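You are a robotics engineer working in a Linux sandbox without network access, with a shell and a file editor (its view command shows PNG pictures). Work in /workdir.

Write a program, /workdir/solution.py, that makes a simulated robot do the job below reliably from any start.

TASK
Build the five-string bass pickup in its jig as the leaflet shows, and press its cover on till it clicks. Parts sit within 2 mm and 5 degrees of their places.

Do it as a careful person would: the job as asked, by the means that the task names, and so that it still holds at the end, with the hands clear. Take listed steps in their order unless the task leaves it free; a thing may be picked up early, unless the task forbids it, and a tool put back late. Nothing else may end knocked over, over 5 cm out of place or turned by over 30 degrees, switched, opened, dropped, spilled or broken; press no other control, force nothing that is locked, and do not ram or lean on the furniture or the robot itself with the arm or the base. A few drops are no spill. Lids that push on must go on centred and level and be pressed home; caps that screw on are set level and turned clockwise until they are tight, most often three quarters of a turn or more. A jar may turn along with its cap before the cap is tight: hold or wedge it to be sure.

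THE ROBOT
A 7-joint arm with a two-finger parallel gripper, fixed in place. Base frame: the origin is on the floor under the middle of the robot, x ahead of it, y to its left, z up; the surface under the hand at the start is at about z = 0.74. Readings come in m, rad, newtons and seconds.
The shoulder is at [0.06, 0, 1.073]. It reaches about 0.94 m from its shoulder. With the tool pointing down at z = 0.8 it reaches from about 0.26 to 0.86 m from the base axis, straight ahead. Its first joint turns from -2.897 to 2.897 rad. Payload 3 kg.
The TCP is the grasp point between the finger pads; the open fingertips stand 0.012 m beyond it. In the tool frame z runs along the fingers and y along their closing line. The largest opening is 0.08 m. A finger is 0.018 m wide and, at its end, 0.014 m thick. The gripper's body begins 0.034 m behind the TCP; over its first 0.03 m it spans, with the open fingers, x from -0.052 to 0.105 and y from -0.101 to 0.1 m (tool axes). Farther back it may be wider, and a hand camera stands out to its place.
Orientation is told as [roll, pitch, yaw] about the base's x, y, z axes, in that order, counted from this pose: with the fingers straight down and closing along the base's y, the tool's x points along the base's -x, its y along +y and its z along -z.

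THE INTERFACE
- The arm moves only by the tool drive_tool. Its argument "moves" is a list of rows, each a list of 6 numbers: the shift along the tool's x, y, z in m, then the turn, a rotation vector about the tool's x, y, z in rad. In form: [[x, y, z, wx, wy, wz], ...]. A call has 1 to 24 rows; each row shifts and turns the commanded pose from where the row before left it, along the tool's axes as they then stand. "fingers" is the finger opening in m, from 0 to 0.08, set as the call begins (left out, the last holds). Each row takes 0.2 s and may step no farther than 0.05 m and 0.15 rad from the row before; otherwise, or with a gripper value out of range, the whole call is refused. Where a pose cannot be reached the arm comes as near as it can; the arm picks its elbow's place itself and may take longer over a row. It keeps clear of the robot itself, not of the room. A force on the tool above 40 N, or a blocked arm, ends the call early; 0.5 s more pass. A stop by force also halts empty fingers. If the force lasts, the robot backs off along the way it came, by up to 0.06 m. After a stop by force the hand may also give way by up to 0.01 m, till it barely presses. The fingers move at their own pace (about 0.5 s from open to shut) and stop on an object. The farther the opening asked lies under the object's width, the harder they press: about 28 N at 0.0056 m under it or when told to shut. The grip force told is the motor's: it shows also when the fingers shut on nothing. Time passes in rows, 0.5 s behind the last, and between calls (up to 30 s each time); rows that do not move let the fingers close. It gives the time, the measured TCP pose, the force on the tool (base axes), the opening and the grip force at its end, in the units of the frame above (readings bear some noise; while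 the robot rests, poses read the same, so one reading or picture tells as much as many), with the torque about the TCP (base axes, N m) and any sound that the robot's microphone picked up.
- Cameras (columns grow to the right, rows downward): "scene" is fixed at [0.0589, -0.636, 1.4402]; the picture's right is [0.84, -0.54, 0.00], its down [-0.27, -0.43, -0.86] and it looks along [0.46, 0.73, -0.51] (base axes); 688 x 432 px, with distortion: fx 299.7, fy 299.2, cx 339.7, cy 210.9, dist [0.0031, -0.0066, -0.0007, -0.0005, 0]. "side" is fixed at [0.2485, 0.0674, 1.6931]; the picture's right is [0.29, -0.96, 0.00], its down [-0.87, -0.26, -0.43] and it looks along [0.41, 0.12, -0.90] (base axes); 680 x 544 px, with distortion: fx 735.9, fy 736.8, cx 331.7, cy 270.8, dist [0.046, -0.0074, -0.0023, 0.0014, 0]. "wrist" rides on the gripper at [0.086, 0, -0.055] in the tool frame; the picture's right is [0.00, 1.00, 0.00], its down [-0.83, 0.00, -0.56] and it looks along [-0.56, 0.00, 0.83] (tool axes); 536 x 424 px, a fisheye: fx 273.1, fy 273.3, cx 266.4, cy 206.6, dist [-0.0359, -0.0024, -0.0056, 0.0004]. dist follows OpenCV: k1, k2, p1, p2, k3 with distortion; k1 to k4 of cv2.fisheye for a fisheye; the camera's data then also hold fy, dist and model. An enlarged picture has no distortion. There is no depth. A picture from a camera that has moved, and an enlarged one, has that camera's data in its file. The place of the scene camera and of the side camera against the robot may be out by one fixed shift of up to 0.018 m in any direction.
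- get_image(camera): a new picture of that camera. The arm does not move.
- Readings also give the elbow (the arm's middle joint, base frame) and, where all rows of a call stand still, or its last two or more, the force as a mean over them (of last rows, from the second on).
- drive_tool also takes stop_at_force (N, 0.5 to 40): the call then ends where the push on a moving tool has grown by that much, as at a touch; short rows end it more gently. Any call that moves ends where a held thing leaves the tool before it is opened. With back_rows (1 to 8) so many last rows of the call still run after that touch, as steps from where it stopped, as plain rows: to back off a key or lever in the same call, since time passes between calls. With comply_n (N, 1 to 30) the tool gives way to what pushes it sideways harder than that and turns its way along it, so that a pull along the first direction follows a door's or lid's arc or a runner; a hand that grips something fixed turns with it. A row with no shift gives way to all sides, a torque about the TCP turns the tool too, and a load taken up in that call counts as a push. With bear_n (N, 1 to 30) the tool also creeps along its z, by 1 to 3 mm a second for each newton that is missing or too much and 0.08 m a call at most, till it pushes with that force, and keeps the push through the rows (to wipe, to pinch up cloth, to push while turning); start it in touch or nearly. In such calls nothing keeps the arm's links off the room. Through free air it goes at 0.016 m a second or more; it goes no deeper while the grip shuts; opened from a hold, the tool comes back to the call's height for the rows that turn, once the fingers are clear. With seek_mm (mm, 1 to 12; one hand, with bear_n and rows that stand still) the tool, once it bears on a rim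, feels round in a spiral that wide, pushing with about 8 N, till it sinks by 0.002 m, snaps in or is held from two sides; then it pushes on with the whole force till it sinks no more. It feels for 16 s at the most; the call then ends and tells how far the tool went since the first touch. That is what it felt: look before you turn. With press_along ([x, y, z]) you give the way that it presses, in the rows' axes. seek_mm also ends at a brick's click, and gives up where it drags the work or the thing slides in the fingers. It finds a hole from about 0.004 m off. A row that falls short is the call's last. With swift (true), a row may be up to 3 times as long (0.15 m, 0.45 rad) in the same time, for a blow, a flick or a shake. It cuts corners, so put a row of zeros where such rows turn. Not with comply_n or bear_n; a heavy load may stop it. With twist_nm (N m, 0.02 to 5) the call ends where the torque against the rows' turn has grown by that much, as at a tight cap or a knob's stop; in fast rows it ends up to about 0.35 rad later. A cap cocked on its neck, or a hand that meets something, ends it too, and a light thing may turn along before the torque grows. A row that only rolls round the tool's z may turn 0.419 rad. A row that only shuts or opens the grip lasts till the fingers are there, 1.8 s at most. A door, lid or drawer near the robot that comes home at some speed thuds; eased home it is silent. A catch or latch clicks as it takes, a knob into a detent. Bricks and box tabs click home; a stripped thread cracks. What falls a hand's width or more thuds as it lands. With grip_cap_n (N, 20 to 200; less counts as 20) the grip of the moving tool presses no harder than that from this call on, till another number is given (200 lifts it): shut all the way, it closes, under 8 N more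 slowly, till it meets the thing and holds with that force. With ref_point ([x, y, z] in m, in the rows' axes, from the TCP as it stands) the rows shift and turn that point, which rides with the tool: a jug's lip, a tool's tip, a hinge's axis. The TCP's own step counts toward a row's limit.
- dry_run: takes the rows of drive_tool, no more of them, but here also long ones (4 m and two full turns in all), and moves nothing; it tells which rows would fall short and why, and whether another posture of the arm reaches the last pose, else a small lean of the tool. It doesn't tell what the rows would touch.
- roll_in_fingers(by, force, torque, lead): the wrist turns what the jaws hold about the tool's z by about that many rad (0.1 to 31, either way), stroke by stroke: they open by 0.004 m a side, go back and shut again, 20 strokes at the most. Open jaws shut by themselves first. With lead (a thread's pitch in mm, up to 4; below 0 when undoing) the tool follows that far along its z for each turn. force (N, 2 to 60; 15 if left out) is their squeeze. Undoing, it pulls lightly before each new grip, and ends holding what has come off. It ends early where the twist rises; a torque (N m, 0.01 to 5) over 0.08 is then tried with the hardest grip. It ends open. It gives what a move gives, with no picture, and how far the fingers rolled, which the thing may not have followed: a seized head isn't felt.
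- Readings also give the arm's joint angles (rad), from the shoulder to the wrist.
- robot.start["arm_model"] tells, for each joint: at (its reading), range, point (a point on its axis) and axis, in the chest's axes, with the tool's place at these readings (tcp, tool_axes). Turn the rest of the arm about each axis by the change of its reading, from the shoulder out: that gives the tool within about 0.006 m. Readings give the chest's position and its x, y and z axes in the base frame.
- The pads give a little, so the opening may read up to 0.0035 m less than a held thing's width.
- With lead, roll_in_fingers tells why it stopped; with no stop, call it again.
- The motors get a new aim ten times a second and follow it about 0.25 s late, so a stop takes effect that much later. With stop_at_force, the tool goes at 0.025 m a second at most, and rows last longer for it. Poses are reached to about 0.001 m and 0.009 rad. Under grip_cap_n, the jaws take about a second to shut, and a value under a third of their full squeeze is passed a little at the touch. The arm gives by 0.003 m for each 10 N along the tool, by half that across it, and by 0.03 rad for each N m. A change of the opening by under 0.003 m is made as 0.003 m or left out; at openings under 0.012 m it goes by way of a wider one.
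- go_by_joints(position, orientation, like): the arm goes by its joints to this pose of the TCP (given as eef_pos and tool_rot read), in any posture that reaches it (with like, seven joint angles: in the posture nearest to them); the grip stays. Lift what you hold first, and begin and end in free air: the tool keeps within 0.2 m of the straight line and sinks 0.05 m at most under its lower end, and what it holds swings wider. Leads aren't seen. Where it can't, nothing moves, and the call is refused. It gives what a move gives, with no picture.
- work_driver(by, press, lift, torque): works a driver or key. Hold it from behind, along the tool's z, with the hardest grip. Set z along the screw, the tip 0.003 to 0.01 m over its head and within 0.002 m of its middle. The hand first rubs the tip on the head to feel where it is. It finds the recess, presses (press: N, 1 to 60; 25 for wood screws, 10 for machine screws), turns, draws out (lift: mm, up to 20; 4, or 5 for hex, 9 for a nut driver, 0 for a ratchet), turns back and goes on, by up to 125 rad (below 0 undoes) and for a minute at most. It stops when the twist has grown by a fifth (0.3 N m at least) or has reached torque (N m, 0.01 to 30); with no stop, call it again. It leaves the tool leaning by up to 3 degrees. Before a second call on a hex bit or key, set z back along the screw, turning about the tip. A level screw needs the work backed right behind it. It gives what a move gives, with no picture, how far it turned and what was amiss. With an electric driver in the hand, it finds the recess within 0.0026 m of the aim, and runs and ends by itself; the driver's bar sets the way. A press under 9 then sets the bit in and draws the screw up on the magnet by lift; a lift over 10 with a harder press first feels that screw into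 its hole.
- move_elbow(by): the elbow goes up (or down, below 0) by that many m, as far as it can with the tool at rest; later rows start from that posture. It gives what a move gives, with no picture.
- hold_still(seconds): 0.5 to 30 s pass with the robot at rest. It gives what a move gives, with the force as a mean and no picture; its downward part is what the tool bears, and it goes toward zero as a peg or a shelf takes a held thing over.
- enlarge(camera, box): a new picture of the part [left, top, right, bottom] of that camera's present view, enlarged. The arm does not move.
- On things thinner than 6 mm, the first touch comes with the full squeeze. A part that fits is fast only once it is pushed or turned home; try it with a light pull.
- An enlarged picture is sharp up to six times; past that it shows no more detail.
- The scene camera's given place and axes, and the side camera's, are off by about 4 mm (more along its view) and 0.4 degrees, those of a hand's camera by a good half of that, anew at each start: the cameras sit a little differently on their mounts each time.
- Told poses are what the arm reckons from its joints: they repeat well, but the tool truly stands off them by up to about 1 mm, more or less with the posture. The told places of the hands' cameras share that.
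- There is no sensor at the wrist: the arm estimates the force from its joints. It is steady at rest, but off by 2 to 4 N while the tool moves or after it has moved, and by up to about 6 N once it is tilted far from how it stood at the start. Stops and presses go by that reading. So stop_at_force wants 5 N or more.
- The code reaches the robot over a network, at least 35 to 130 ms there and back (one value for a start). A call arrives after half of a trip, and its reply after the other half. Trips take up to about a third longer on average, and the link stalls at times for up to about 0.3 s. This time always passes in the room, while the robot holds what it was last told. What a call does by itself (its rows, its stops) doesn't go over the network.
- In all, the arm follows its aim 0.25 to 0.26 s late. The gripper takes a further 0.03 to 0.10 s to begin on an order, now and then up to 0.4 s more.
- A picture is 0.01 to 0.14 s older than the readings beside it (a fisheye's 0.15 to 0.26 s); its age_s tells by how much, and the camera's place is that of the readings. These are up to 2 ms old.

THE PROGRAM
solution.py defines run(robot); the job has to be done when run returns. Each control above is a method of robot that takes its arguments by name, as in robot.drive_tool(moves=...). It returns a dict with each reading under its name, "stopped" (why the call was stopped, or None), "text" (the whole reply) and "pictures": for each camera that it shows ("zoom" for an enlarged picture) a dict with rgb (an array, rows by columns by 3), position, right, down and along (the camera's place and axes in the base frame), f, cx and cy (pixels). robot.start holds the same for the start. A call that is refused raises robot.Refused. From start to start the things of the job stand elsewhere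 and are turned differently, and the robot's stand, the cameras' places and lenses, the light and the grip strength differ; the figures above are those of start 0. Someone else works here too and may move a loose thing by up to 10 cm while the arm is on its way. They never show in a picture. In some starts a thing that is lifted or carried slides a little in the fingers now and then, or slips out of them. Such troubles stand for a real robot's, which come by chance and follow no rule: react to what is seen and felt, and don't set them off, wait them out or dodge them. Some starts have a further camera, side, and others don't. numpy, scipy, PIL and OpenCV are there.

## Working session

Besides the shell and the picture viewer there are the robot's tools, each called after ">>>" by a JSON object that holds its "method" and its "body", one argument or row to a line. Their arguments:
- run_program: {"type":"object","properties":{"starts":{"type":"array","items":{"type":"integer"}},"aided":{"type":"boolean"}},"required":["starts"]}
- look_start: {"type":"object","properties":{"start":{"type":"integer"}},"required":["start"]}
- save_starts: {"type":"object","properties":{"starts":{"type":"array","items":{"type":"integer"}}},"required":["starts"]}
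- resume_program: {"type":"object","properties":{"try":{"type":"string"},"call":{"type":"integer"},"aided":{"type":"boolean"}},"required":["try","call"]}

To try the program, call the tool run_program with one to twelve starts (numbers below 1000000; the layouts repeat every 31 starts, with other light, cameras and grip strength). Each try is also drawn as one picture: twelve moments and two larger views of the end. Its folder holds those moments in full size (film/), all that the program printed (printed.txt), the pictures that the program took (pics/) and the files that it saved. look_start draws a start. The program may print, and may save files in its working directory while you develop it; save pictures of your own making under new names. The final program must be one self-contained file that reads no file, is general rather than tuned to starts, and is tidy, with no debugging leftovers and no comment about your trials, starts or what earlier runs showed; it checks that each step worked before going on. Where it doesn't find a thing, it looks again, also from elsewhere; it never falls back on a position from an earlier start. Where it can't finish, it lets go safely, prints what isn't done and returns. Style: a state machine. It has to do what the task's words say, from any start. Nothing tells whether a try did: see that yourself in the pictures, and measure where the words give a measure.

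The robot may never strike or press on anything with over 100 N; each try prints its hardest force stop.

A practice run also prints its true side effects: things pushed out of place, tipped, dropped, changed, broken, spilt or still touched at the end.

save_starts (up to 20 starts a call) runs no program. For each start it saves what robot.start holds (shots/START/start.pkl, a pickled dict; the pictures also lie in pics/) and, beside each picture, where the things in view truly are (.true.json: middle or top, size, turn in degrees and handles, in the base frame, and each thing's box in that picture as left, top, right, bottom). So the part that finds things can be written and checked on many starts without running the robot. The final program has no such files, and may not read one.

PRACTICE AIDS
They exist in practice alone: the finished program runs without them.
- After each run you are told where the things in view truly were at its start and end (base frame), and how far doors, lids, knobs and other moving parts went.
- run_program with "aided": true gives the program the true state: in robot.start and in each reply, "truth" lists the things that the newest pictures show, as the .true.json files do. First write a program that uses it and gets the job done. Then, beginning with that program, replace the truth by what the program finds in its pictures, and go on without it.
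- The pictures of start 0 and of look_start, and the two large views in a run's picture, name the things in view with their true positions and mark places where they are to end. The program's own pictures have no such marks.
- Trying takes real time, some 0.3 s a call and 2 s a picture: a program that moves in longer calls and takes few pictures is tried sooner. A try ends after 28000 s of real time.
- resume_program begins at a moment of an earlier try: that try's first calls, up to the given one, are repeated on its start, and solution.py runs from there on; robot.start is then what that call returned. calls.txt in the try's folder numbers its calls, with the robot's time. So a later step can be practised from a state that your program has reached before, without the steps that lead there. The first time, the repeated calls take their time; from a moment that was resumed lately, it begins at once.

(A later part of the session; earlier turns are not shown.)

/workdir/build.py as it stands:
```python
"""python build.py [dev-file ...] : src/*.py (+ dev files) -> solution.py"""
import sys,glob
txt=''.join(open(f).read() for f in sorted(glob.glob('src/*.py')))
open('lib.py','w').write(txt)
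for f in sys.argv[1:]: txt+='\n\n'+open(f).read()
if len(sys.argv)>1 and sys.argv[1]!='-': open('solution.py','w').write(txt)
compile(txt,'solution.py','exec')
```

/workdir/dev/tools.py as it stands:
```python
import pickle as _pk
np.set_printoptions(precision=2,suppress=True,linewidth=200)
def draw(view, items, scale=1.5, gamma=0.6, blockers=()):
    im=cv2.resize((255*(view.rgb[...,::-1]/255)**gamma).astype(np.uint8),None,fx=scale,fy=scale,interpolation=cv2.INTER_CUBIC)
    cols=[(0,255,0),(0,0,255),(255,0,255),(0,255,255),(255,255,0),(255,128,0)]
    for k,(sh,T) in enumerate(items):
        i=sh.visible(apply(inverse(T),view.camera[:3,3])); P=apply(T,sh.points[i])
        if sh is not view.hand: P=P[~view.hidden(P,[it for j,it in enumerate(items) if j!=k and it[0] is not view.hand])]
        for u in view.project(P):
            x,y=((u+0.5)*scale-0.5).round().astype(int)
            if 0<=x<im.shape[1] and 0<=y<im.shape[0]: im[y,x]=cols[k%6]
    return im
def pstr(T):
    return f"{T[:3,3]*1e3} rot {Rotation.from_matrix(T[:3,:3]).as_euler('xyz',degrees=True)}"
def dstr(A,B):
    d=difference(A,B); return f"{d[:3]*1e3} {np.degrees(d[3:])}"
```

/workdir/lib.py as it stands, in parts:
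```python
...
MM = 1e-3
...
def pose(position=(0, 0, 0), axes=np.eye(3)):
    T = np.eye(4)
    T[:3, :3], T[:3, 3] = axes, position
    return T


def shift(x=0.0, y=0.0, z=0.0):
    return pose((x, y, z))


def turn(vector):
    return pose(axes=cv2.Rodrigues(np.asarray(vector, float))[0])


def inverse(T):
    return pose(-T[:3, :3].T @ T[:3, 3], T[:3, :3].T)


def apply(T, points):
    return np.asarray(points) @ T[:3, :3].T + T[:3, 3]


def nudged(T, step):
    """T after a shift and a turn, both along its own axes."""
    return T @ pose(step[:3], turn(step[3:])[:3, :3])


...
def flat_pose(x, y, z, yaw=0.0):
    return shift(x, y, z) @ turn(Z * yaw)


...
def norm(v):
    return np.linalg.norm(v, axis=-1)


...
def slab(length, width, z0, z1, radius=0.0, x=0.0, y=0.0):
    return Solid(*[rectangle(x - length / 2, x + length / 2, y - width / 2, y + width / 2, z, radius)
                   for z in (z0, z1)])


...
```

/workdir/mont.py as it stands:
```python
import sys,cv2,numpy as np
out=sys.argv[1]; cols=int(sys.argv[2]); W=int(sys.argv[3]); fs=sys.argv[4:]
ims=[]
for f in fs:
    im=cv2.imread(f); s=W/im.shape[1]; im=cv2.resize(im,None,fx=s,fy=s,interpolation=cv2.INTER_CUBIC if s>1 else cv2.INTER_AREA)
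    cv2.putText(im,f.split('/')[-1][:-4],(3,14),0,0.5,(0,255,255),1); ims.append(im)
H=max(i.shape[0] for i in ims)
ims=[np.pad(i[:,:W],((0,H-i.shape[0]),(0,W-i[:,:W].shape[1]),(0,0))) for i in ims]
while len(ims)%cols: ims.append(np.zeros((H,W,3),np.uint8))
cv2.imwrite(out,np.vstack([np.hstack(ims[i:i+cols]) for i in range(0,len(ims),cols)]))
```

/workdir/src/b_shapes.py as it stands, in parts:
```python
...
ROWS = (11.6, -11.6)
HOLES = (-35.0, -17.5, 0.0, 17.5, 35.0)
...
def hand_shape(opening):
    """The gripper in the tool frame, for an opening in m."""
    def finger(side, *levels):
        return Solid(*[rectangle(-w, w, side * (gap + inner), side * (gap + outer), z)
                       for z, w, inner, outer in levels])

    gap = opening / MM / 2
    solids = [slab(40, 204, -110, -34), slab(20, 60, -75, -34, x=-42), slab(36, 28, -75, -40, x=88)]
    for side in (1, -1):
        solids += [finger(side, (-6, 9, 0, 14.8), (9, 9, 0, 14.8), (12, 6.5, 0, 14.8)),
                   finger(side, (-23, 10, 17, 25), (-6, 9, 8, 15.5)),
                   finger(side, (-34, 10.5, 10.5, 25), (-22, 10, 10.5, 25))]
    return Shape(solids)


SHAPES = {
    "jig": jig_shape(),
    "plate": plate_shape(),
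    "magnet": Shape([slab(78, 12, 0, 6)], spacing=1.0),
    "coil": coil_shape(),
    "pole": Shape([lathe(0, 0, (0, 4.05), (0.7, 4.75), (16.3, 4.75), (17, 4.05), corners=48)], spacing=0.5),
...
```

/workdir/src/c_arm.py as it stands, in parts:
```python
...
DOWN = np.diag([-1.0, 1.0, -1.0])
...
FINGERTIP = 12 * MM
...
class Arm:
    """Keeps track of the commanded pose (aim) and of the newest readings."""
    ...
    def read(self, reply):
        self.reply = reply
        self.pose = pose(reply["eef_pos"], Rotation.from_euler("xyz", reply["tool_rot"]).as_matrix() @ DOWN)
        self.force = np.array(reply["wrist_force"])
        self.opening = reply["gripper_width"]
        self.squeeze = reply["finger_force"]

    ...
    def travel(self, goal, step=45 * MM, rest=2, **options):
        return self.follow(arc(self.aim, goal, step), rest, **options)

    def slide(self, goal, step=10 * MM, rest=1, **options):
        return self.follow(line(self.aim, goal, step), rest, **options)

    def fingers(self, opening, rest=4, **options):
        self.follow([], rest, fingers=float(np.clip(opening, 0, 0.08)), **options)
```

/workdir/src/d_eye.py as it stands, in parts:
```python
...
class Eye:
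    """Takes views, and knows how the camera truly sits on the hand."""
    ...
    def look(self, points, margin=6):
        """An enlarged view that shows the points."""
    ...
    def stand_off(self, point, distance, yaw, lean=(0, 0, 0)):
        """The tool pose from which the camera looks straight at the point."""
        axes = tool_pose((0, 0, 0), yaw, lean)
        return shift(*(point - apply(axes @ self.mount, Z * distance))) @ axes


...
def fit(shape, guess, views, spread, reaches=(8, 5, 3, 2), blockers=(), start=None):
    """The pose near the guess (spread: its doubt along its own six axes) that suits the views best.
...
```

```bash
cd /workdir; head -60 runs/010_start0/printed.txt | cut -c1-260; python mont.py v/a.png 3 640 runs/010_start0/held_*.png
```

```text
above pose [419.8 250.  760.1] rot [ 0.   -0.11  0.11] F [-0.7  1.6  0.8] w 0.0 20.3 | None
touch pose [419.8 250.1 752.2] rot [ 0.   -0.11  0.11] F [-1.   0.8  1.7] w 0.0 20.9 | stopped in row 11: the force on the tool changed by as much as was asked; the commanded pose now lies on the row's line, as far along as the tool got
clock: 7.3
eef_pos: [0.4198, 0.2501, 0.7522]
tool_rot: [0.0, -0.002, 0.002]
wrist_force: [-1.0, 0.8, 1.7]
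ft_torque: [0.0, -0.1, 0.13]
gripper_width: 0.0
finger_force: 20.9
joint angles: [0.719, 0.436, -0.073, 2.545, 0.185, 0.162, 0.468]
elbow: [0.2202, 0.1321, 1.3252]
joints allow a turn about the tool's z of: [2.269, -5.061]
chest position: [0.0001, 0.0, 1.073]
chest axes: [[1.0, 0.0, 0.0], [0.0, 1.0, 0.0], [0.0, 0.0, 1.0]]
stopped in row 11: the force on the tool changed by as much as was asked; the commanded pose now lies on the row's line, as far along as the tool got
rest pose [419.8 250.1 752.2] rot [ 0.   -0.11  0.11] F [-0.8  1.1  0.9] w 0.0 20.5 | None
up 10 pose [419.8 250.2 761.6] rot [ 0.   -0.11  0.11] F [-1.   1.7 -0.2] w 0.0 20.9 | None
0.754 pose [420.7 249.7 754.2] rot [ 0.   -0.11  0.11] F [-1.5  1.1  1.3] w 0.0 20.3 | None
0.753 pose [420.5 249.9 753.4] rot [ 0.   -0.11  0.11] F [-1.2  0.5  2.3] w 0.0 20.3 | None
0.752 pose [420.7 249.7 752.4] rot [ 0.   -0.11  0.11] F [-1.   0.4  1. ] w 0.0 20.4 | None
0.751 pose [420.7 249.7 752.4] rot [ 0.   -0.11  0.11] F [-1.5  0.   3.9] w 0.0 20.0 | None
0.75 pose [420.7 249.7 752.4] rot [0.   0.   0.11] F [-2.2 -0.5  6.5] w 0.0 20.4 | None
0.749 pose [420.8 249.7 752.4] rot [0.   0.   0.11] F [-2.8 -1.   9.3] w 0.0 20.4 | None
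0.748 pose [420.8 249.7 752.4] rot [0.   0.   0.11] F [-3.6 -1.6 12. ] w 0.0 21.0 | None
above pose [420.9 249.6 760.4] rot [ 0.   -0.11  0.11] F [-0.1  1.3  0.8] w 0.0 20.9 | None
fast touch pose [420.5 249.8 753.1] rot [-0.06  0.    0.11] F [-1.7  0.6  0.1] w 0.0 0.1 | stopped in row 3: the force on the tool passed its limit at 40 N (the readings are from after the stop); the commanded pose is now the measured one
clock: 23.6
eef_pos: [0.4205, 0.2498, 0.7531]
tool_rot: [-0.001, 0.0, 0.002]
wrist_force: [-1.7, 0.6, 0.1]
ft_torque: [-0.11, -0.17, 0.05]
gripper_width: 0.0
finger_force: 0.1
joint angles: [0.717, 0.435, -0.075, 2.545, 0.183, 0.168, 0.468]
elbow: [0.2201, 0.1321, 1.325]
joints allow a turn about the tool's z of: [2.269, -5.061]
chest position: [0.0, -0.0001, 1.073]
chest axes: [[1.0, 0.0, 0.0001], [0.0, 1.0, 0.0001], [-0.0001, -0.0001, 1.0]]
stops so far: 1, the hardest at 40 N
stopped in row 3: the force on the tool passed its limit at 40 N (the readings are from after the stop); the commanded pose is now the measured one
rest pose [420.7 249.8 752.2] rot [ 0.   -0.11  0.11] F [-1.7  0.2  0.3] w 0.0 0.0 | None
up 10 pose [421.  249.7 761.8] rot [0.   0.   0.11] F [-1.5  1.   0.4] w 0.0 0.0 | None
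pole [491.  173.  740.2] rot [0. 0. 0.] 0.0
at pole pose [491.2 174.8 762.4] rot [ 0.    0.11 90.01] F [-1.9 -0.7  1.8] w 0.0251 0.1 | None
shut pose [491.2 174.8 762.4] rot [ 0.    0.11 90.01] F [-1.8 -0.7  1.9] w 0.0084 28.1 | None
lifted pose [491.4 174.7 782.6] rot [ 0.    0.11 90.01] F [-1.9 -0.8 -1. ] w 0.0084 27.9 | None
before [ 1.76  0.2  22.2 ] rot [-179.89   -0.    -89.99] held [ 1.76  0.2  22.2 ] rot [-179.89   -0.    -89.99] 0.0
after [0. 0. 0.] [0. 0. 0.] 0.0
at pole pose [490.6 171.  762.3] rot [ 0.    0.11 90.01] F [-2.9  1.7  1.5] w 0.0253 0.1 | None
shut pose [490.6 171.  762.3] rot [ 0.    0.11 90.01] F [-3.   1.6  1.5] w 0.0084 28.2 | None
lifted pose [490.2 171.5 782.8] rot [ 0.    0.11 90.01] F [-2.5  1.5 -1.9] w 0.0084 28.2 | None
before [-1.72  0.2  22.1 ] rot [-179.89   -0.    -89.99] held [-1.72  0.2  22.1 ] rot [-179.89   -0.    -89.99] 0.0
after [0. 0. 0.] [0. 0. 0.] 0.0
at pole pose [490.3 177.  762.1] rot [ 0.    0.17 90.01] F [-1.4 -0.4  1.5] w 0.0255 0.0 | None
shut pose [490.3 177.  762.1] rot [ 0.    0.17 90.01] F [-1.4 -0.4  1.5] w 0.0086 27.9 | None
lifted pose [490.2 177.1 781.9] rot [ 0.    0.17 90.01] F [-1.7  1.6  0.7] w 0.0086 28.3 | None
before [ 3.68  0.4  21.91] rot [-179.83   -0.    -89.99] held [ 3.68  0.4  21.91] rot [-179.83   -0.    -89.99] 0.0
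after [0. 0. 0.] [0. 0. 0.] 0.0
at pole pose [489.8 173.2 764.6] rot [ 0.    0.17 90.01] F [ 0.3 -0.2  0. ] w 0.0245 0.0 | None
shut pose [489.8 173.2 764.6] rot [ 0.    0.17 90.01] F [ 0.3 -0.1  0. ] w 0.0082 27.8 | None
```

View /workdir/v/a.png

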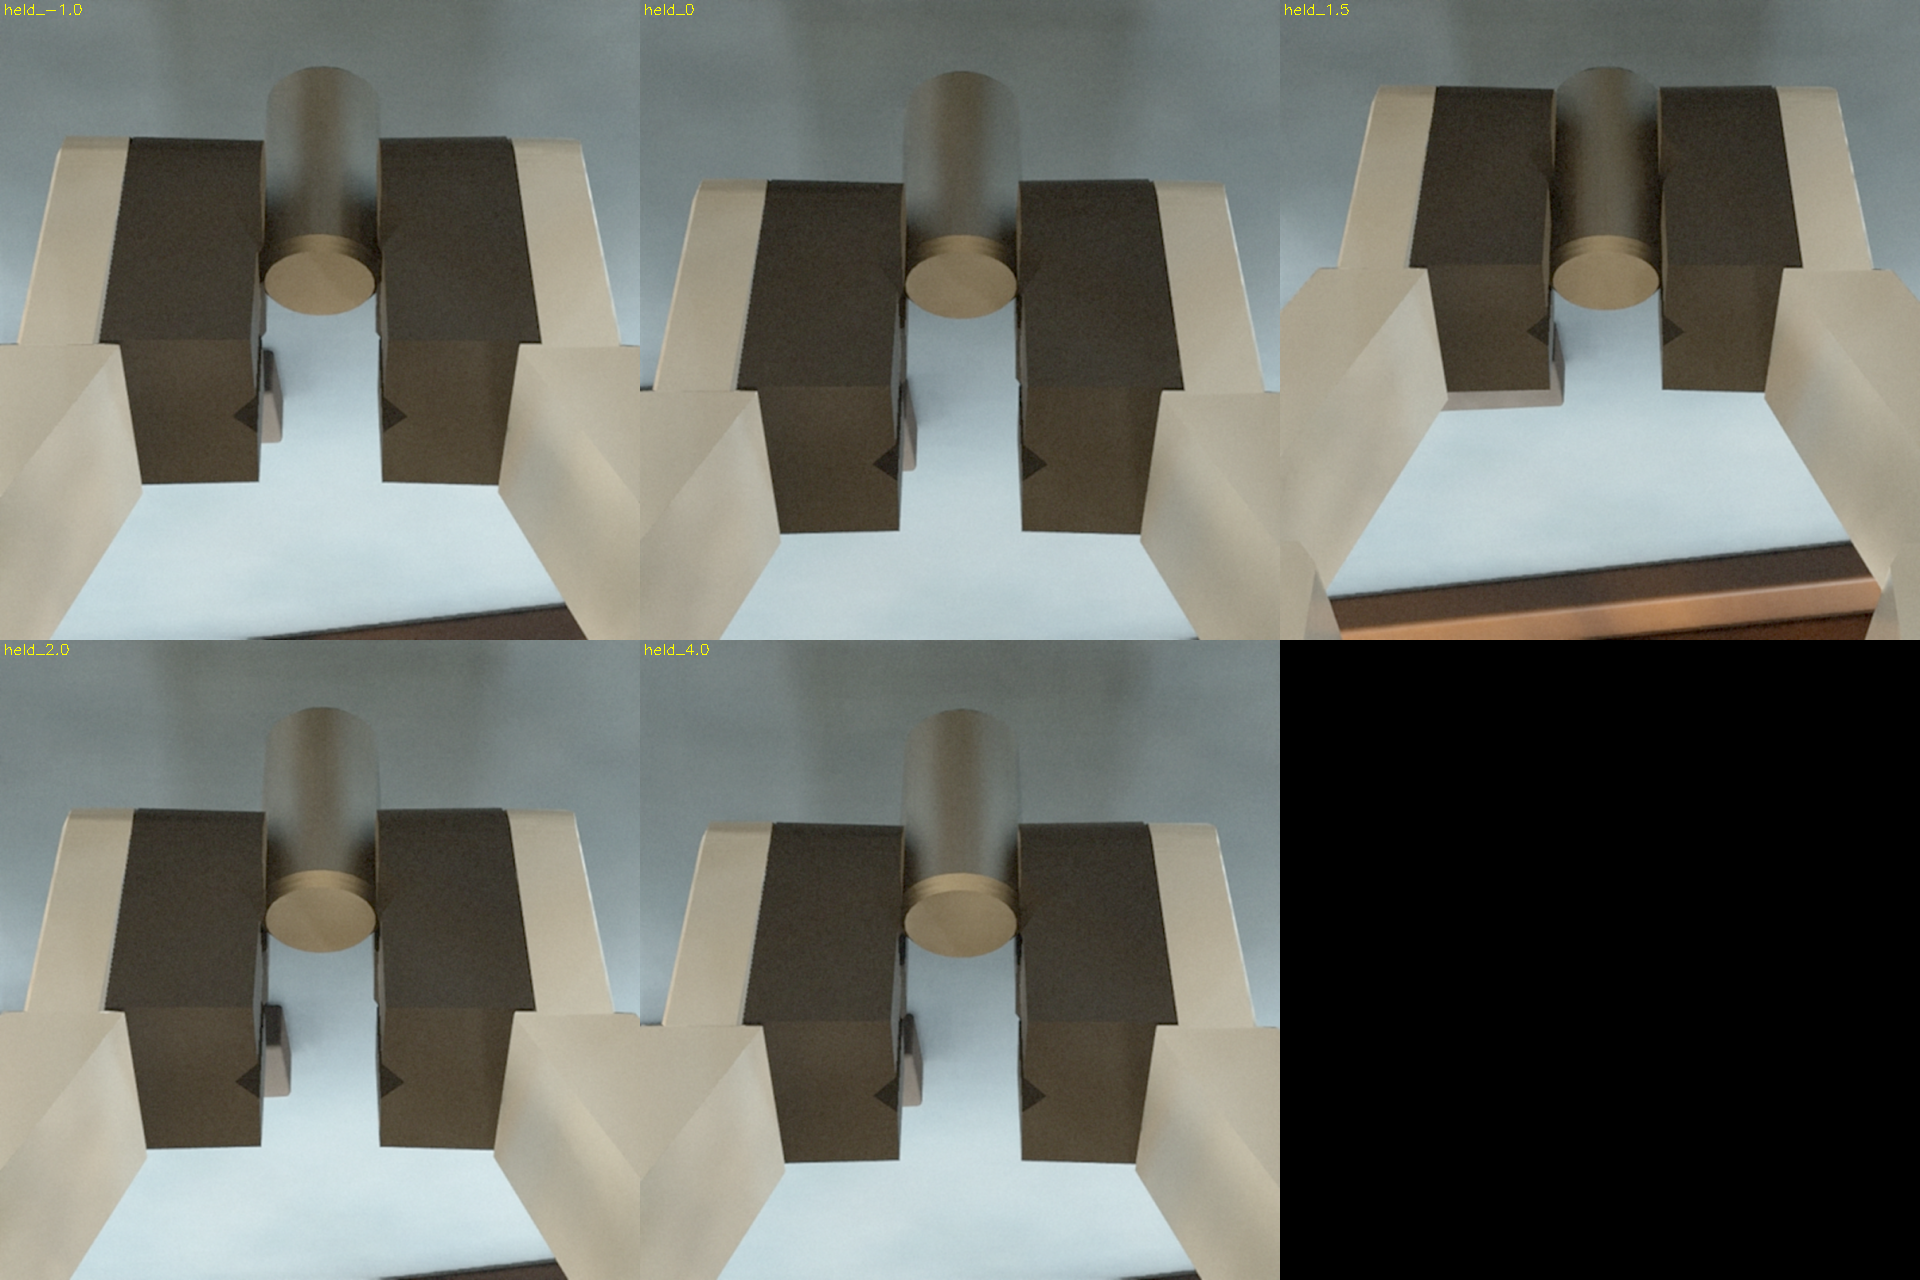

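```bash
cd /workdir; python - <<'EOF'
import re
s=open('src/b_shapes.py').read()
s=s.replace("solids = [slab(40, 204, -110, -34), slab(20, 60, -75, -34, x=-42), slab(36, 28, -75, -40, x=88)]","solids = [slab(40, 204, -110, -34)]")
open('src/b_shapes.py','w').write(s)
EOF
cat > dev/e2.py <<'EOF'
class E:
    def __init__(s,robot):
        s.arm=Arm(robot); s.eye=Eye(s.arm); s.n=0; s.log=[]
        s.eye.mount=nudged(s.eye.told_mount,np.array([0.53,-1.66,4.32,0.58,-0.34,-1.31])*1e-3)
        s.J=flat_pose(0.5982,0.16016,0.7402,np.pi/2); s.built=[]
    def show(s,t):
        a=s.arm; print('  ',t,'pose',pstr(a.pose@pose(axes=DOWN)),'err',(a.pose-a.aim)[:3,3]*1e3,'F',a.force,'w',a.opening,a.squeeze,'|',(a.reply['stopped'] or '')[:60], [k+':'+str(v) for k,v in a.reply.items() if 'sound' in k or 'hear' in k])
    def pic(s,v,items,tag):
        s.n+=1; cv2.imwrite(f'o{s.n:02d}_{tag}.png',draw(v,items)); s.log.append((tag,v.rgb,v.focal,v.centre,v.tool,s.arm.opening,[T for _,T in items]))
    def measure(s,kind,T,yaw,spread):
        sh=SHAPES[kind]; vs=[]; c=apply(T,sh.middle)
        for y in (yaw+0.8,yaw):
            s.arm.travel(s.eye.stand_off(c,0.2,y),fingers=0.08); vs.append(s.eye.look(apply(T,sh.corners),12))
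        T2,q=fit(sh,T,vs,spread,(14,10,6,3,2)); print(kind,'at',pstr(T2),round(q,2)); s.pic(vs[1],[(sh,T2)],kind); return T2
    def pick(s,kind,T,tip,width):
        a=s.arm; sh=SHAPES[kind]
        G=T@shift(z=tip*MM+FINGERTIP)@pose(axes=DOWN)
        a.travel(shift(z=0.05)@G,fingers=(width+12)*MM); a.slide(shift(z=0.004)@G,rest=0); a.slide(G,1*MM,rest=3); s.show('at part')
        s.held=inverse(a.pose)@T; s.held[1,3]=0
        a.fingers(0,5); s.show('shut'); a.slide(shift(z=0.01)@a.aim,3*MM,rest=0); a.slide(shift(z=0.07)@a.aim,0.03); s.show('lifted')
    def sight(s,kind,rel,tag):
        sh=SHAPES[kind]; a=s.arm
        pts=np.vstack([apply(a.pose@s.held,sh.corners),apply(s.J@rel,sh.corners*(3 if kind=='pole' else 1))])
        v=s.eye.look(pts,10)
        H,q=fit(sh,v.tool@s.held,[v],[2e-3,1e-3,1e-3,2e-2,2e-2,2e-2 if kind!='pole' else 1e-3],(14,10,6,3,2))
        print('  held',dstr(s.held,inverse(v.tool)@H),round(q,2)); s.held=inverse(v.tool)@H
        items=[(SHAPES['jig'],s.J)]+[(SHAPES[k],s.J@r) for k,r in s.built]
        base={'plate':0,'magnet':1,'coil':1,'pole':4 if rel[1,3]>0 else 5,'cover':1}[kind]
        B,q=fit(*items[base],[v],[1e-3,1e-3,.5e-3,3e-3,3e-3,1e-2],(10,6,3,2),blockers=[(sh,H)]+items[:base]+items[base+1:]); print('  base',dstr(items[base][1],B),round(q,2))
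        J=B@inverse(items[base][1])@s.J
        s.pic(v,[(sh,H),(items[base][0],B),(v.hand,v.tool)],tag)
        return J@rel
    def centre(s,goal,fine=False):
        a=s.arm
        for i in range(4):
            e=(goal[:3,3]-(a.pose@s.held)[:3,3]); print('     centre',e*1e3)
            if norm(e[:2])<0.3*MM: break
            if fine and norm(e[:2])<0.8*MM:
                arm_=(a.pose@s.held)[:3,3]-a.pose[:3,3]; w=np.cross(arm_,[e[0],e[1],0])/norm(arm_)**2
                a.slide(pose(a.aim[:3,3],turn(w)[:3,:3]@a.aim[:3,:3]),rest=3)
            else: a.slide(shift(*(e*[1,1,0]))@a.aim,rest=3)
    def place(s,kind,rel,rim_z,end_z,width):
        a=s.arm; goal=s.J@rel
        up=lambda z:shift(z=(z*MM-rel[2,3]))@goal@inverse(s.held)
        a.travel(up(rim_z+45),rest=0); a.slide(up(rim_z+8),0.02,rest=2)
        goal=s.sight(kind,rel,'hover')
        a.slide(up(rim_z+2),rest=3); s.centre(goal,kind=='pole'); s.show('over')
        dz=(a.pose@s.held)[2,3]-(goal[2,3]-rel[2,3]+end_z*MM)
        a.slide(shift(z=-dz)@a.aim,1*MM,rest=2,stop_at_force=7); s.show('down'); print('   part off',dstr(goal,a.pose@s.held))
        if kind=='cover': return goal
        a.fingers((width+4)*MM); s.show('open'); a.slide(shift(z=0.03)@a.aim,rest=2)
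        s.built.append((kind,rel)); sh=SHAPES[kind]
        v=s.eye.look(apply(goal,sh.corners*(2 if kind=='pole' else 1)),10); items=[(SHAPES['jig'],s.J)]+[(SHAPES[k],s.J@r) for k,r in s.built]
        T,q=fit(sh,goal,[v],[1e-3,1e-3,2e-3,3e-2,3e-2,1e-2],(10,6,3,2),blockers=items[:-1]); print('  placed',dstr(goal,T),round(q,2)); s.pic(v,[(sh,T)],'placed')
        a.slide(shift(z=0.05)@a.aim,0.03,rest=0)
def run(robot):
    e=E(robot); r=np.radians; fl=[3e-3,3e-3,1e-3,1e-2,1e-2,3e-2]
    try:
        T=e.measure('plate',flat_pose(0.736,0.428,0.7402,r(-11)),r(-11),fl); e.pick('plate',T,0,51); e.place('plate',shift(z=22*MM),29,21,51)
        T=e.measure('magnet',flat_pose(0.535,0.255,0.7402,r(5)),r(5),fl); e.pick('magnet',T,1,12); e.place('magnet',shift(0,11.6*MM,24*MM),28.5,23.5,12)
        T=e.measure('magnet',flat_pose(0.515,0.42,0.753,r(104)),r(104),[3e-3,3e-3,3e-3,3e-2,3e-2,3e-2]); e.pick('magnet',T,3.3,12); e.place('magnet',shift(0,-11.6*MM,24*MM),28.5,26,12)
        T=e.measure('coil',flat_pose(0.7,0.083,0.7402,r(46)),r(46),fl); e.pick('coil',T,5,22); e.place('coil',shift(0,11.6*MM,30*MM),38,29.5,22)
        T=e.measure('coil',flat_pose(0.717,0.233,0.7402,r(62)),r(62),fl); e.pick('coil',T,8.5,22); e.place('coil',shift(0,-11.6*MM,30*MM),38,33,22)
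        poles=[(0.644,-0.03),(0.491,0.173),(0.663,0.26),(0.778,0.135),(0.762,-0.066),(0.646,-0.124),(0.775,-0.098),(0.653,0.005),(0.468,-0.053),(0.637,-0.081)]
        for p,(y,x) in zip(poles,itertools.product(ROWS,HOLES)):
            yaw=0 if p[0] in (0.644,0.653,0.637,0.646,0.775,0.762) else 1.57
            if p[0] in (0.644,0.653,0.637,0.646,0.775,0.762): yaw=1.57 if p[0]>0.7 else 0.0
            yaw=1.57
            T=e.measure('pole',flat_pose(*p,0.7402,yaw),yaw,[3e-3,3e-3,1e-3,1e-3,1e-3,1e-3])
            if p[0]==0.644 or p[0]==0.637 or p[0]==0.646: pass
            e.pick('pole',T@shift(z=0),11 if abs(p[0]-0.645)>0.01 else 13,9.5); e.place('pole',shift(x*MM,y*MM,30*MM),42,36.5,9.5)
        T=e.measure('cover',flat_pose(0.49,0.096,0.7402,r(93)),r(93),fl); e.pick('cover',T,8,51); goal=e.place('cover',shift(z=24*MM),47,24,51)
        a=e.arm
        for i in range(10):
            a.slide(shift(z=-1*MM)@a.aim,rest=2); e.show('press'); print('   part off',dstr(goal,a.pose@e.held)); 
            if 'click' in a.reply['text']: print(a.reply['text'])
        a.slide(shift(z=8*MM)@a.aim,rest=2); a.fingers(0.06); a.slide(shift(z=0.05)@a.aim,rest=2)
        v=e.eye.look(apply(goal,SHAPES['cover'].corners),10); e.pic(v,[(SHAPES['cover'],goal)],'end')
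    finally: _pk.dump(e.log,open('log.pkl','wb'))
EOF
python build.py dev/tools.py dev/e2.py
```

```text
(no output)
```

>>> {"method": "run_program", "body": {
  "starts": [0]
}}

```text
start 0: the program ran to its end; ended at 477 s after 352 calls; force stops 1, the hardest at 40 N; side effects: none; picture: runs/011_start0/film.png
truly, at the start (base frame, m): brass baseplate middle [0.736, 0.428, 0.748], turned -11.0 degrees; bar magnet middle [0.535, 0.255, 0.743], turned 5.0 degrees; pickup coil middle [0.7, 0.083, 0.746], turned 46.0 degrees; bar magnet middle [0.515, 0.42, 0.756], turned 104.0 degrees; pickup coil middle [0.717, 0.233, 0.746], turned -118.0 degrees; steel pole middle [0.644, -0.03, 0.748], turned -106.0 degrees; steel pole middle [0.491, 0.173, 0.748], turned 35.0 degrees; steel pole middle [0.663, 0.26, 0.748], turned 84.0 degrees; steel pole middle [0.778, 0.135, 0.748], turned 90.0 degrees; steel pole middle [0.762, -0.066, 0.748], turned 155.0 degrees; steel pole middle [0.646, -0.124, 0.748], turned 119.0 degrees; steel pole middle [0.775, -0.098, 0.748], turned 48.0 degrees; steel pole middle [0.653, 0.005, 0.748], turned 134.0 degrees; steel pole middle [0.468, -0.053, 0.748], turned -169.0 degrees; steel pole middle [0.637, -0.081, 0.748], turned -170.0 degrees; pickup cover middle [0.49, 0.096, 0.75], turned -87.0 degrees
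truly, at the end (base frame, m): brass baseplate middle [0.736, 0.426, 0.748], turned -10.0 degrees; bar magnet middle [0.441, 0.242, 0.743], turned 5.0 degrees; pickup coil middle [0.589, 0.161, 0.768], turned 90.0 degrees; bar magnet middle [0.504, 0.431, 0.752], turned 164.0 degrees; pickup coil middle [0.611, 0.161, 0.768], turned -90.0 degrees; steel pole middle [0.591, 0.128, 0.778], turned -76.0 degrees; steel pole middle [0.592, 0.145, 0.778], turned 62.0 degrees; steel pole middle [0.592, 0.163, 0.778], turned 97.0 degrees; steel pole middle [0.592, 0.179, 0.778], turned 81.0 degrees; steel pole middle [0.592, 0.197, 0.778], turned 130.0 degrees; steel pole middle [0.746, 0.011, 0.745], turned -149.0 degrees; steel pole middle [0.608, 0.144, 0.779], turned 81.0 degrees; steel pole middle [0.611, 0.161, 0.77], turned 121.0 degrees; steel pole middle [0.611, 0.179, 0.77], turned -169.0 degrees; steel pole middle [0.611, 0.196, 0.77], turned -169.0 degrees; pickup cover middle [0.598, 0.161, 0.779], turned -90.0 degrees
 []
   shut pose [490.7  96.4 760. ] rot [-0.4  -0.17 93.16] err [0.45 0.46 0.74] F [-1.1  1.7  0.3] w 0.0505 28.2 |  []
   lifted pose [490.1  95.9 839.4] rot [-0.4  -0.17 93.16] err [-0.15 -0.04  0.14] F [-0.7  2.5 -0.4] w 0.0505 28.1 |  []
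  held [0.14 0.28 0.36] [ 0.33 -0.35 -0.11] 0.77
  base [-0.24  0.03 -0.  ] [ 0.   -0.   -0.08] 0.27
     centre [ -0.65  -0.34 -25.43]
     centre [ -0.05   0.36 -25.33]
     centre [ -0.05   0.36 -25.33]
     centre [  0.25  -0.94 -25.33]
   over pose [598.4 159.8 810.1] rot [-0.29  0.23 89.5 ] err [0.59 0.02 0.43] F [ 0.4  2.3 -0.7] w 0.0505 28.3 |  []
   down pose [599.  160.2 793.7] rot [-0.4  -0.29 89.61] err [0. 0. 0.] F [0.3 2.6 1.3] w 0.0505 27.7 | stopped in row 20: the force on the tool changed by as much  []
   part off [ 0.03 -0.69  9.02] [-0.05 -0.45 -0.18]
   press pose [599.5 160.4 793.9] rot [-0.29 -0.06 89.61] err [0.5 0.2 1.2] F [-0.3  2.2  3.8] w 0.0505 28.4 |  []
   part off [ 0.14 -1.15  9.22] [ 0.06 -0.22 -0.18]
   press pose [599.5 160.3 793.7] rot [-0.34 -0.29 89.61] err [0.5 0.1 2. ] F [-0.3  3.2  5.2] w 0.0505 28.2 |  []
   part off [ 0.13 -1.17  9.02] [ 0.   -0.45 -0.18]
   press pose [599.5 160.2 793.5] rot [-0.29 -0.4  89.61] err [ 0.5 -0.   2.8] F [-1.   2.6  7.4] w 0.0505 27.9 |  []
   part off [ 0.07 -1.15  8.82] [ 0.06 -0.56 -0.18]
   press pose [599.2 160.2 793.1] rot [-0.29 -0.52 89.5 ] err [ 0.2 -0.   3.4] F [0.1 1.6 8.4] w 0.0505 27.6 |  []
   part off [ 0.11 -0.85  8.42] [ 0.06 -0.68 -0.3 ]
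   press pose [599.4 160.8 792. ] rot [-0.4 -0.4 89.5] err [0.4 0.6 3.3] F [0.7 1.7 7.7] w 0.0505 27.9 |  []
   part off [ 0.67 -1.09  7.32] [-0.06 -0.56 -0.3 ]
   press pose [599.8 160.2 791.1] rot [-0.29 -0.46 89.61] err [ 0.8 -0.   3.4] F [-1.2  1.1  8.8] w 0.0505 28.2 |  []
   part off [ 0.09 -1.45  6.42] [ 0.06 -0.62 -0.18]
   press pose [599.6 160.1 790.8] rot [-0.4 -0.4 89.5] err [ 0.6 -0.1  4.1] F [-0.2  1.1 10.1] w 0.0505 28.2 |  []
   part off [-0.03 -1.29  6.12] [-0.06 -0.56 -0.3 ]
   press pose [599.4 160.  790.6] rot [-0.46 -0.4  89.38] err [ 0.4 -0.2  4.9] F [-1.1  1.1 12.4] w 0.0505 27.8 |  []
   part off [-0.13 -1.12  5.92] [-0.11 -0.56 -0.41]
   press pose [599.3 160.1 790.4] rot [-0.52 -0.29 89.32] err [ 0.3 -0.1  5.7] F [-3.6 -0.6 15.4] w 0.0505 27.9 |  []
   part off [-0.07 -1.03  5.72] [-0.17 -0.45 -0.47]
   press pose [599.2 160.1 790.2] rot [-0.52 -0.4  89.21] err [ 0.2 -0.1  6.5] F [-4.2  1.9 15.6] w 0.0505 28.0 |  []
   part off [-0.03 -0.93  5.52] [-0.17 -0.56 -0.59]
```

```bash
cd /workdir; head -120 runs/011_start0/printed.txt | cut -c1-200; ls runs/011_start0
```

```text
plate at [736.41 428.29 740.69] rot [ -0.07   0.1  -10.52] 0.7
   at part pose [734.2 426.7 754.1] rot [ -0.11   0.11 -10.49] err [-2.23 -1.6   1.41] F [ 0.  -0.9  1. ] w 0.0631 0.1 |  []
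   shut pose [734.3 426.9 754.1] rot [ -0.11   0.11 -10.49] err [-2.13 -1.4   1.41] F [ 0.  -0.4  3. ] w 0.0 22.0 |  []
   lifted pose [734.7 426.9 833.9] rot [ -0.11   0.11 -10.49] err [-1.73 -1.4   1.21] F [-2.2  1.1 -1.8] w 0.0 21.7 |  []
  held [ 0.04 -0.05 -1.58] [-0.41 -0.01 -0.62] 0.07
  base [0.03 0.08 0.27] [-0.08 -0.02  0.03] 0.74
     centre [  1.96   1.03 -10.15]
     centre [  0.16  -0.17 -10.45]
   over pose [598.  158.4 787.9] rot [ 0.4   0.   90.41] err [-2.09 -0.86  1.45] F [-1.3 -0.8  1.2] w 0.0 21.8 |  []
   down pose [597.7 158.7 775.9] rot [ 0.4   0.   90.41] err [-2.39 -0.56  0.89] F [-0.8 -0.2  1. ] w 0.0 21.8 |  []
   part off [ 0.47  0.46 -1.55] [ 0.12 -0.   -0.27]
   open pose [597.8 158.7 776. ] rot [ 0.4   0.   90.41] err [-2.29 -0.56  0.99] F [-0.8 -0.2  1. ] w 0.0545 0.1 |  []
  placed [ 0.19 -0.08 -0.27] [ 0.64 -0.22  0.25] 0.06
magnet at [535.43 255.62 739.35] rot [0.07 0.07 5.49] 0.74
   at part pose [533.7 254.7 753.3] rot [0.   0.17 5.5 ] err [-1.75 -0.91  0.95] F [-1.5  0.6 -0.5] w 0.0243 0.0 |  []
   shut pose [533.7 254.7 753.3] rot [0.   0.17 5.5 ] err [-1.75 -0.91  0.95] F [-1.4  0.6 -0.5] w 0.0 19.5 |  []
   lifted pose [534.  254.2 832.3] rot [0.06 0.17 5.5 ] err [-1.45 -1.41 -0.05] F [-1.4  0.3  0.3] w 0.0 20.3 |  []
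  held [ 0.    0.31 -0.03] [-0.02  0.01 -0.2 ] 0.08
  base [-0.07 -0.43 -0.2 ] [0.   0.01 0.18] 0.06
     centre [ 2.37  1.44 -7.22]
     centre [-0.43  0.44 -7.32]
     centre [-0.43  0.44 -7.32]
     centre [ 0.67 -1.36 -7.32]
   over pose [588.1 157.4 785.2] rot [ 0.11  0.17 89.9 ] err [-1.42 -1.78  0.72] F [-1.7  0.9 -0.1] w 0.0 19.8 |  []
   down pose [588.  157.7 777.4] rot [ 0.11  0.17 89.9 ] err [-1.52 -1.48  0.64] F [-2.4  0.3  1.5] w 0.0 20.1 |  []
   part off [-0.54 -0.63 -0.58] [ 0.15  0.07 -0.49]
   open pose [588.  157.7 777.4] rot [ 0.06  0.17 90.41] err [-1.52 -1.48  0.64] F [-2.9  0.4  1.7] w 0.016 0.0 |  []
  placed [-0.06 -0.61 -0.42] [ 0.17  0.15 -0.18] 0.39
magnet at [515.11 420.21 752.19] rot [  0.72   0.9  102.9 ] 0.19
   at part pose [514.1 419.  767.9] rot [  0.92   0.92 102.67] err [-1.14 -1.49  0.42] F [-2.4  0.9  1.2] w 0.0241 0.1 |  []
   shut pose [514.1 419.  768. ] rot [  0.8    0.92 102.67] err [-1.14 -1.49  0.52] F [-2.5  1.2  1.2] w 0.011 27.9 |  []
   lifted pose [514.2 418.8 847.5] rot [  0.92   0.92 102.67] err [0. 0. 0.] F [-0.9  1.3 -0.6] w 0.0 20.2 | stopped in row 4: the held thing left the tool; the commande []
  held [ 0.35 -0.    0.12] [-0.01  0.05  0.15] 0.04
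  base [-0.06  0.12 -0.01] [-0.    0.01  0.11] 0.05
     centre [-0.24 -0.07 -6.56]
   over pose [610.  158.6 786.3] rot [ 0.29 -0.11 90.01] err [0.27 0.05 0.06] F [-2.2  0.7 -1. ] w 0.0 21.1 |  []
   down pose [610.  158.7 781.9] rot [ 0.29 -0.11 90.01] err [0.27 0.15 0.23] F [-2.4  0.1 -0.8] w 0.0 21.2 |  []
   part off [ 0.17 -0.24  2.16] [ 0.07 -0.09  0.28]
   open pose [610.  158.7 781.9] rot [ 0.29 -0.11 90.01] err [0.27 0.15 0.23] F [-2.4  0.  -0.7] w 0.016 0.0 |  []
  placed [0.07 1.04 0.3 ] [-0.45 -0.29 -0.01] 0.39
coil at [699.9   82.47 740.66] rot [-0.16  0.   45.98] 0.65
   at part pose [700.4  82.4 757.9] rot [-0.   -0.17 46.12] err [ 0.53 -0.11  0.24] F [0.  0.6 0.6] w 0.034 0.1 |  []
   shut pose [700.4  82.4 757.8] rot [-0.   -0.17 46.12] err [ 0.53 -0.11  0.14] F [0.  0.7 0.6] w 0.0211 27.5 |  []
   lifted pose [699.9  82.5 838. ] rot [ 0.   -0.11 46.12] err [ 0.03 -0.01  0.34] F [-1.8 -0.2 -0.6] w 0.0211 28.2 |  []
  held [-0.02  0.29 -0.03] [0.09 0.07 0.09] 0.68
  base [0.36 0.01 0.07] [-0.    0.   -0.26] 0.08
     centre [ -0.38   0.29 -10.16]
     centre [ -0.38   0.29 -10.16]
     centre [  0.32  -0.41 -10.06]
     centre [ 0.32 -0.41 -9.96]
   over pose [587.6 160.6 797.3] rot [ 0.11 -0.17 89.9 ] err [ 0.84 -0.02 -0.24] F [-1.2  0.2  0. ] w 0.0211 28.1 |  []
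   down pose [587.8 160.5 787.9] rot [ 0.11 -0.17 89.9 ] err [ 1.04 -0.12  0.61] F [-1.6  0.4  1.8] w 0.0211 28.2 |  []
   part off [-0.38 -0.89  0.36] [0.05 0.07 0.11]
   open pose [587.8 160.5 787.9] rot [ 0.11 -0.17 89.9 ] err [ 1.04 -0.12  0.61] F [-1.5  0.4  2.2] w 0.026 0.1 |  []
  placed [-0.03  0.17 -0.79] [-0.04  0.19 -0.01] 0.12
coil at [717.37 233.26 739.82] rot [-0.67 -0.22 61.59] 0.68
   at part pose [718.4 233.6 761. ] rot [-0.69 -0.29 61.59] err [1.28 0.3  0.68] F [-2.4  0.4  0.5] w 0.0342 0.0 |  []
   shut pose [718.5 233.6 761.1] rot [-0.69 -0.29 61.59] err [1.38 0.3  0.78] F [-2.1  0.5  0.6] w 0.0209 28.0 |  []
   lifted pose [718.  233.1 841.1] rot [-0.69 -0.29 61.59] err [ 0.88 -0.2   0.78] F [-0.9  1.6 -0.2] w 0.0209 28.1 |  []
  held [-0.12  0.19  0.33] [0.03 0.17 0.02] 0.73
  base [ 0.85 -0.12  0.06] [-0.    0.01  0.03] 0.21
     centre [ -1.08   0.19 -10.5 ]
     centre [ -0.38  -0.51 -10.5 ]
     centre [  0.42   0.49 -10.3 ]
     centre [  0.42   0.49 -10.3 ]
   over pose [610.1 162.3 801.4] rot [ 0.   -0.11 89.95] err [ 0.62 -0.31  0.3 ] F [-0.4  0.8 -1.1] w 0.0209 27.9 |  []
   down pose [610.3 162.2 795.3] rot [ 0.   -0.23 90.01] err [ 0.82 -0.41  1.5 ] F [0.3 1.  1.9] w 0.0209 28.4 |  []
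   part off [ 0.25 -0.18  4.2 ] [ 0.04  0.   -0.  ]
   open pose [610.3 162.2 794. ] rot [ 0.   -0.23 90.01] err [ 0.82 -0.41  0.2 ] F [-0.6  1.2  0.1] w 0.0258 0.1 |  []
  placed [ 0.5   0.13 -0.79] [-0.47 -0.94  0.2 ] 0.11
pole at [643.54 -30.51 741.58] rot [-0.01 -0.   89.95] 0.66
   at part pose [644.6 -30.8 767. ] rot [-0.11  0.   90.01] err [ 1.06 -0.29  0.42] F [-3.1  1.6  1.1] w 0.0222 0.1 |  []
   shut pose [644.6 -30.8 767. ] rot [-0.11  0.   90.01] err [ 1.06 -0.29  0.42] F [-3.   1.6  1.2] w 0.008 27.3 |  []
   lifted pose [644.5 -30.7 846.4] rot [-0.11 -0.11 90.01] err [ 0.96 -0.19 -0.18] F [-0.3 -0.3  0. ] w 0.0082 27.7 |  []
  held [ 0.85  0.42 -1.01] [ 0.65 -0.29 -0.  ] 0.87
  base [ 0.42 -0.09  0.01] [0.   0.01 0.25] 0.1
     centre [ -0.59   0.04 -14.35]
     centre [ -0.29  -0.01 -14.36]
   over pose [587.8 124.5 811. ] rot [ 0.52  0.11 90.53] err [ 0.88 -0.07  0.35] F [-0.8  0.2  1.4] w 0.0082 27.7 |  []
   down pose [587.9 124.2 803.1] rot [ 0.52  0.11 90.53] err [ 0.98 -0.37  0.31] F [-1.3 -0.3  1.8] w 0.0082 28.0 |  []
   part off [-0.3  -0.38  6.46] [ 1.27 -0.19  0.21]
   open pose [587.8 124.2 803.1] rot [ 0.52  0.11 90.53] err [ 0.88 -0.37  0.31] F [-1.3 -0.3  2. ] w 0.0131 0.1 |  []
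  placed [-0.03  0.02 -0.09] [ 0.08 -0.08  0.  ] 0.11
pole at [490.83 173.2  739.92] rot [ 0.   -0.   89.95] 0.71
   at part pose [491.9 172.3 763.2] rot [-0.17 -0.11 90.13] err [ 1.07 -0.9   0.28] F [0.3 1.5 1. ] w 0.0219 0.1 |  []
   shut pose [491.8 172.3 763.1] rot [-0.17 -0.11 90.13] err [ 0.97 -0.9   0.18] F [0.3 1.6 1. ] w 0.0082 27.7 |  []
   lifted pose [491.5 172.7 842.9] rot [-0.17 -0.11 90.01] err [ 0.67 -0.5  -0.02] F [-3.   1.4 -0.1] w 0.0082 28.4 |  []
  held [0.15 0.23 0.  ] [0.04 0.06 0.  ] 0.84
  base [0.08 0.21 0.  ] [-0.    0.01  0.27] 0.1
     centre [ -0.55   0.18 -14.22]
     centre [ -0.29   0.06 -14.24]
   over pose [587.4 141.3 807.7] rot [ 0.97 -0.92 90.53] err [ 0.77 -0.36  0.22] F [-1.7 -0.9 -0.8] w 0.0082 28.0 |  []
   down pose [587.4 141.2 799.4] rot [ 0.97 -0.92 90.53] err [ 0.77 -0.46 -0.34] F [-3.2  0.8  0. ] w 0.0082 28.5 |  []
   part off [-0.17 -0.28  5.94] [ 1.19 -0.74  0.09]
   open pose [587.4 141.2 799.4] rot [ 0.97 -0.92 90.53] err [ 0.77 -0.46 -0.34] F [-3.3  0.7  0.1] w 0.0131 0.1 |  []
  placed [-0.02  0.15 -0.18] [-0.22  0.06 -0.  ] 0.06
pole at [662.88 260.46 739.91] rot [ 0.   -0.   89.95] 0.65
   at part pose [663.8 260.5 762.5] rot [-0.11  0.17 90.13] err [ 0.92  0.04 -0.41] F [-0.3  2.4  0.7] w 0.0213 0.1 |  []
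   shut pose [663.8 260.5 762.6] rot [-0.11  0.17 90.13] err [ 0.92  0.04 -0.31] F [-0.2  2.4  0.9] w 0.0084 27.7 |  []
   lifted pose [663.1 260.2 843. ] rot [-0.11  0.17 90.01] err [ 0.22 -0.26  0.09] F [-0.6  0.3 -0.4] w 0.0084 27.9 |  []
  held [-0.02  0.16 -1.25] [-0.27  0.03  0.  ] 0.84
  base [-0.07 -0.27  0.01] [0.   0.   0.08] 0.11
     centre [ -0.21   0.05 -13.36]
   over pose [587.2 160.1 807.4] rot [-0.11  0.17 90.13] err [ 0.1  -0.04 -0.64] F [-1.8  1.3  1. ] w 0.0082 28.2 |  []
   down pose [587.4 160.  800.6] rot [-0.11  0.17 90.13] err [ 0.3  -0.14 -0.58] F [-1.2  1.3  0.5] w 0.0082 28.0 |  []
   part off [-0.15 -0.41  6.56] [-0.27  0.03 -0.13]
   open pose [587.4 160.  800.5] rot [-0.11  0.17 90.58] err [ 0.3  -0.14 -0.68] F [-1.3  1.6  1.1] w 0.0131 0.2 |  []
  placed [-0.07  0.11 -0.28] [-0.02 -0.01  0.  ] 0.04
pole at [777.74 134.66 739.93] rot [-0.    0.   89.95] 0.62
   at part pose [776.5 135.7 764.2] rot [-0.4  -0.11 89.78] err [-1.24  1.04  1.27] F [-4.7  0.8  2.3] w 0.0219 0.1 |  []
   shut pose [776.7 135.7 764.1] rot [ 0.   -0.17 89.78] err [-1.04  1.04  1.17] F [-4.9  1.4  2.2] w 0.008 27.9 |  []
   lifted pose [776.4 135.2 843.2] rot [ 0.29 -0.17 89.78] err [-1.34  0.54  0.27] F [-0.5  2.4 -1.3] w 0.008 28.6 |  []
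  held [0.29 0.2  0.25] [-0.52  0.27  0.  ] 0.82
  base [ 0.51 -0.35  0.17] [ 0.   -0.    0.08] 0.09
     centre [  1.92  -0.86 -14.9 ]
     centre [ -0.48  -0.46 -15.1 ]
     centre [  0.4    0.57 -15.02]
     centre [ -0.39   0.64 -14.9 ]
   over pose [587.6 178.5 809.5] rot [ 1.26 -2.41 89.67] err [-1.49  0.57  1.1 ] F [-1.7  1.4 -0.4] w 0.008 27.9 |  []
   down pose [587.8 178.2 800.5] rot [ 1.26 -2.41 89.67] err [-1.29  0.27  0.7 ] F [-0.9  1.7  0.3] w 0.008 28.0 |  []
calls.txt
film
film.png
log.pkl
o01_plate.png
o02_hover.png
o03_placed.png
o04_magnet.png
o05_hover.png
o06_placed.png
o07_magnet.png
o08_hover.png
o09_placed.png
o10_coil.png
o11_hover.png
o12_placed.png
o13_coil.png
o14_hover.png
o15_placed.png
o16_pole.png
o17_hover.png
o18_placed.png
o19_pole.png
o20_hover.png
o21_placed.png
o22_pole.png
o23_hover.png
o24_placed.png
o25_pole.png
o26_hover.png
o27_placed.png
o28_pole.png
o29_hover.png
o30_placed.png
o31_pole.png
o32_hover.png
o33_placed.png
o34_pole.png
o35_hover.png
o36_placed.png
o37_pole.png
o38_hover.png
o39_placed.png
o40_pole.png
o41_hover.png
o42_placed.png
o43_pole.png
o44_hover.png
o45_placed.png
o46_cover.png
o47_hover.png
o48_end.png
pics
printed.txt
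solution.py
```

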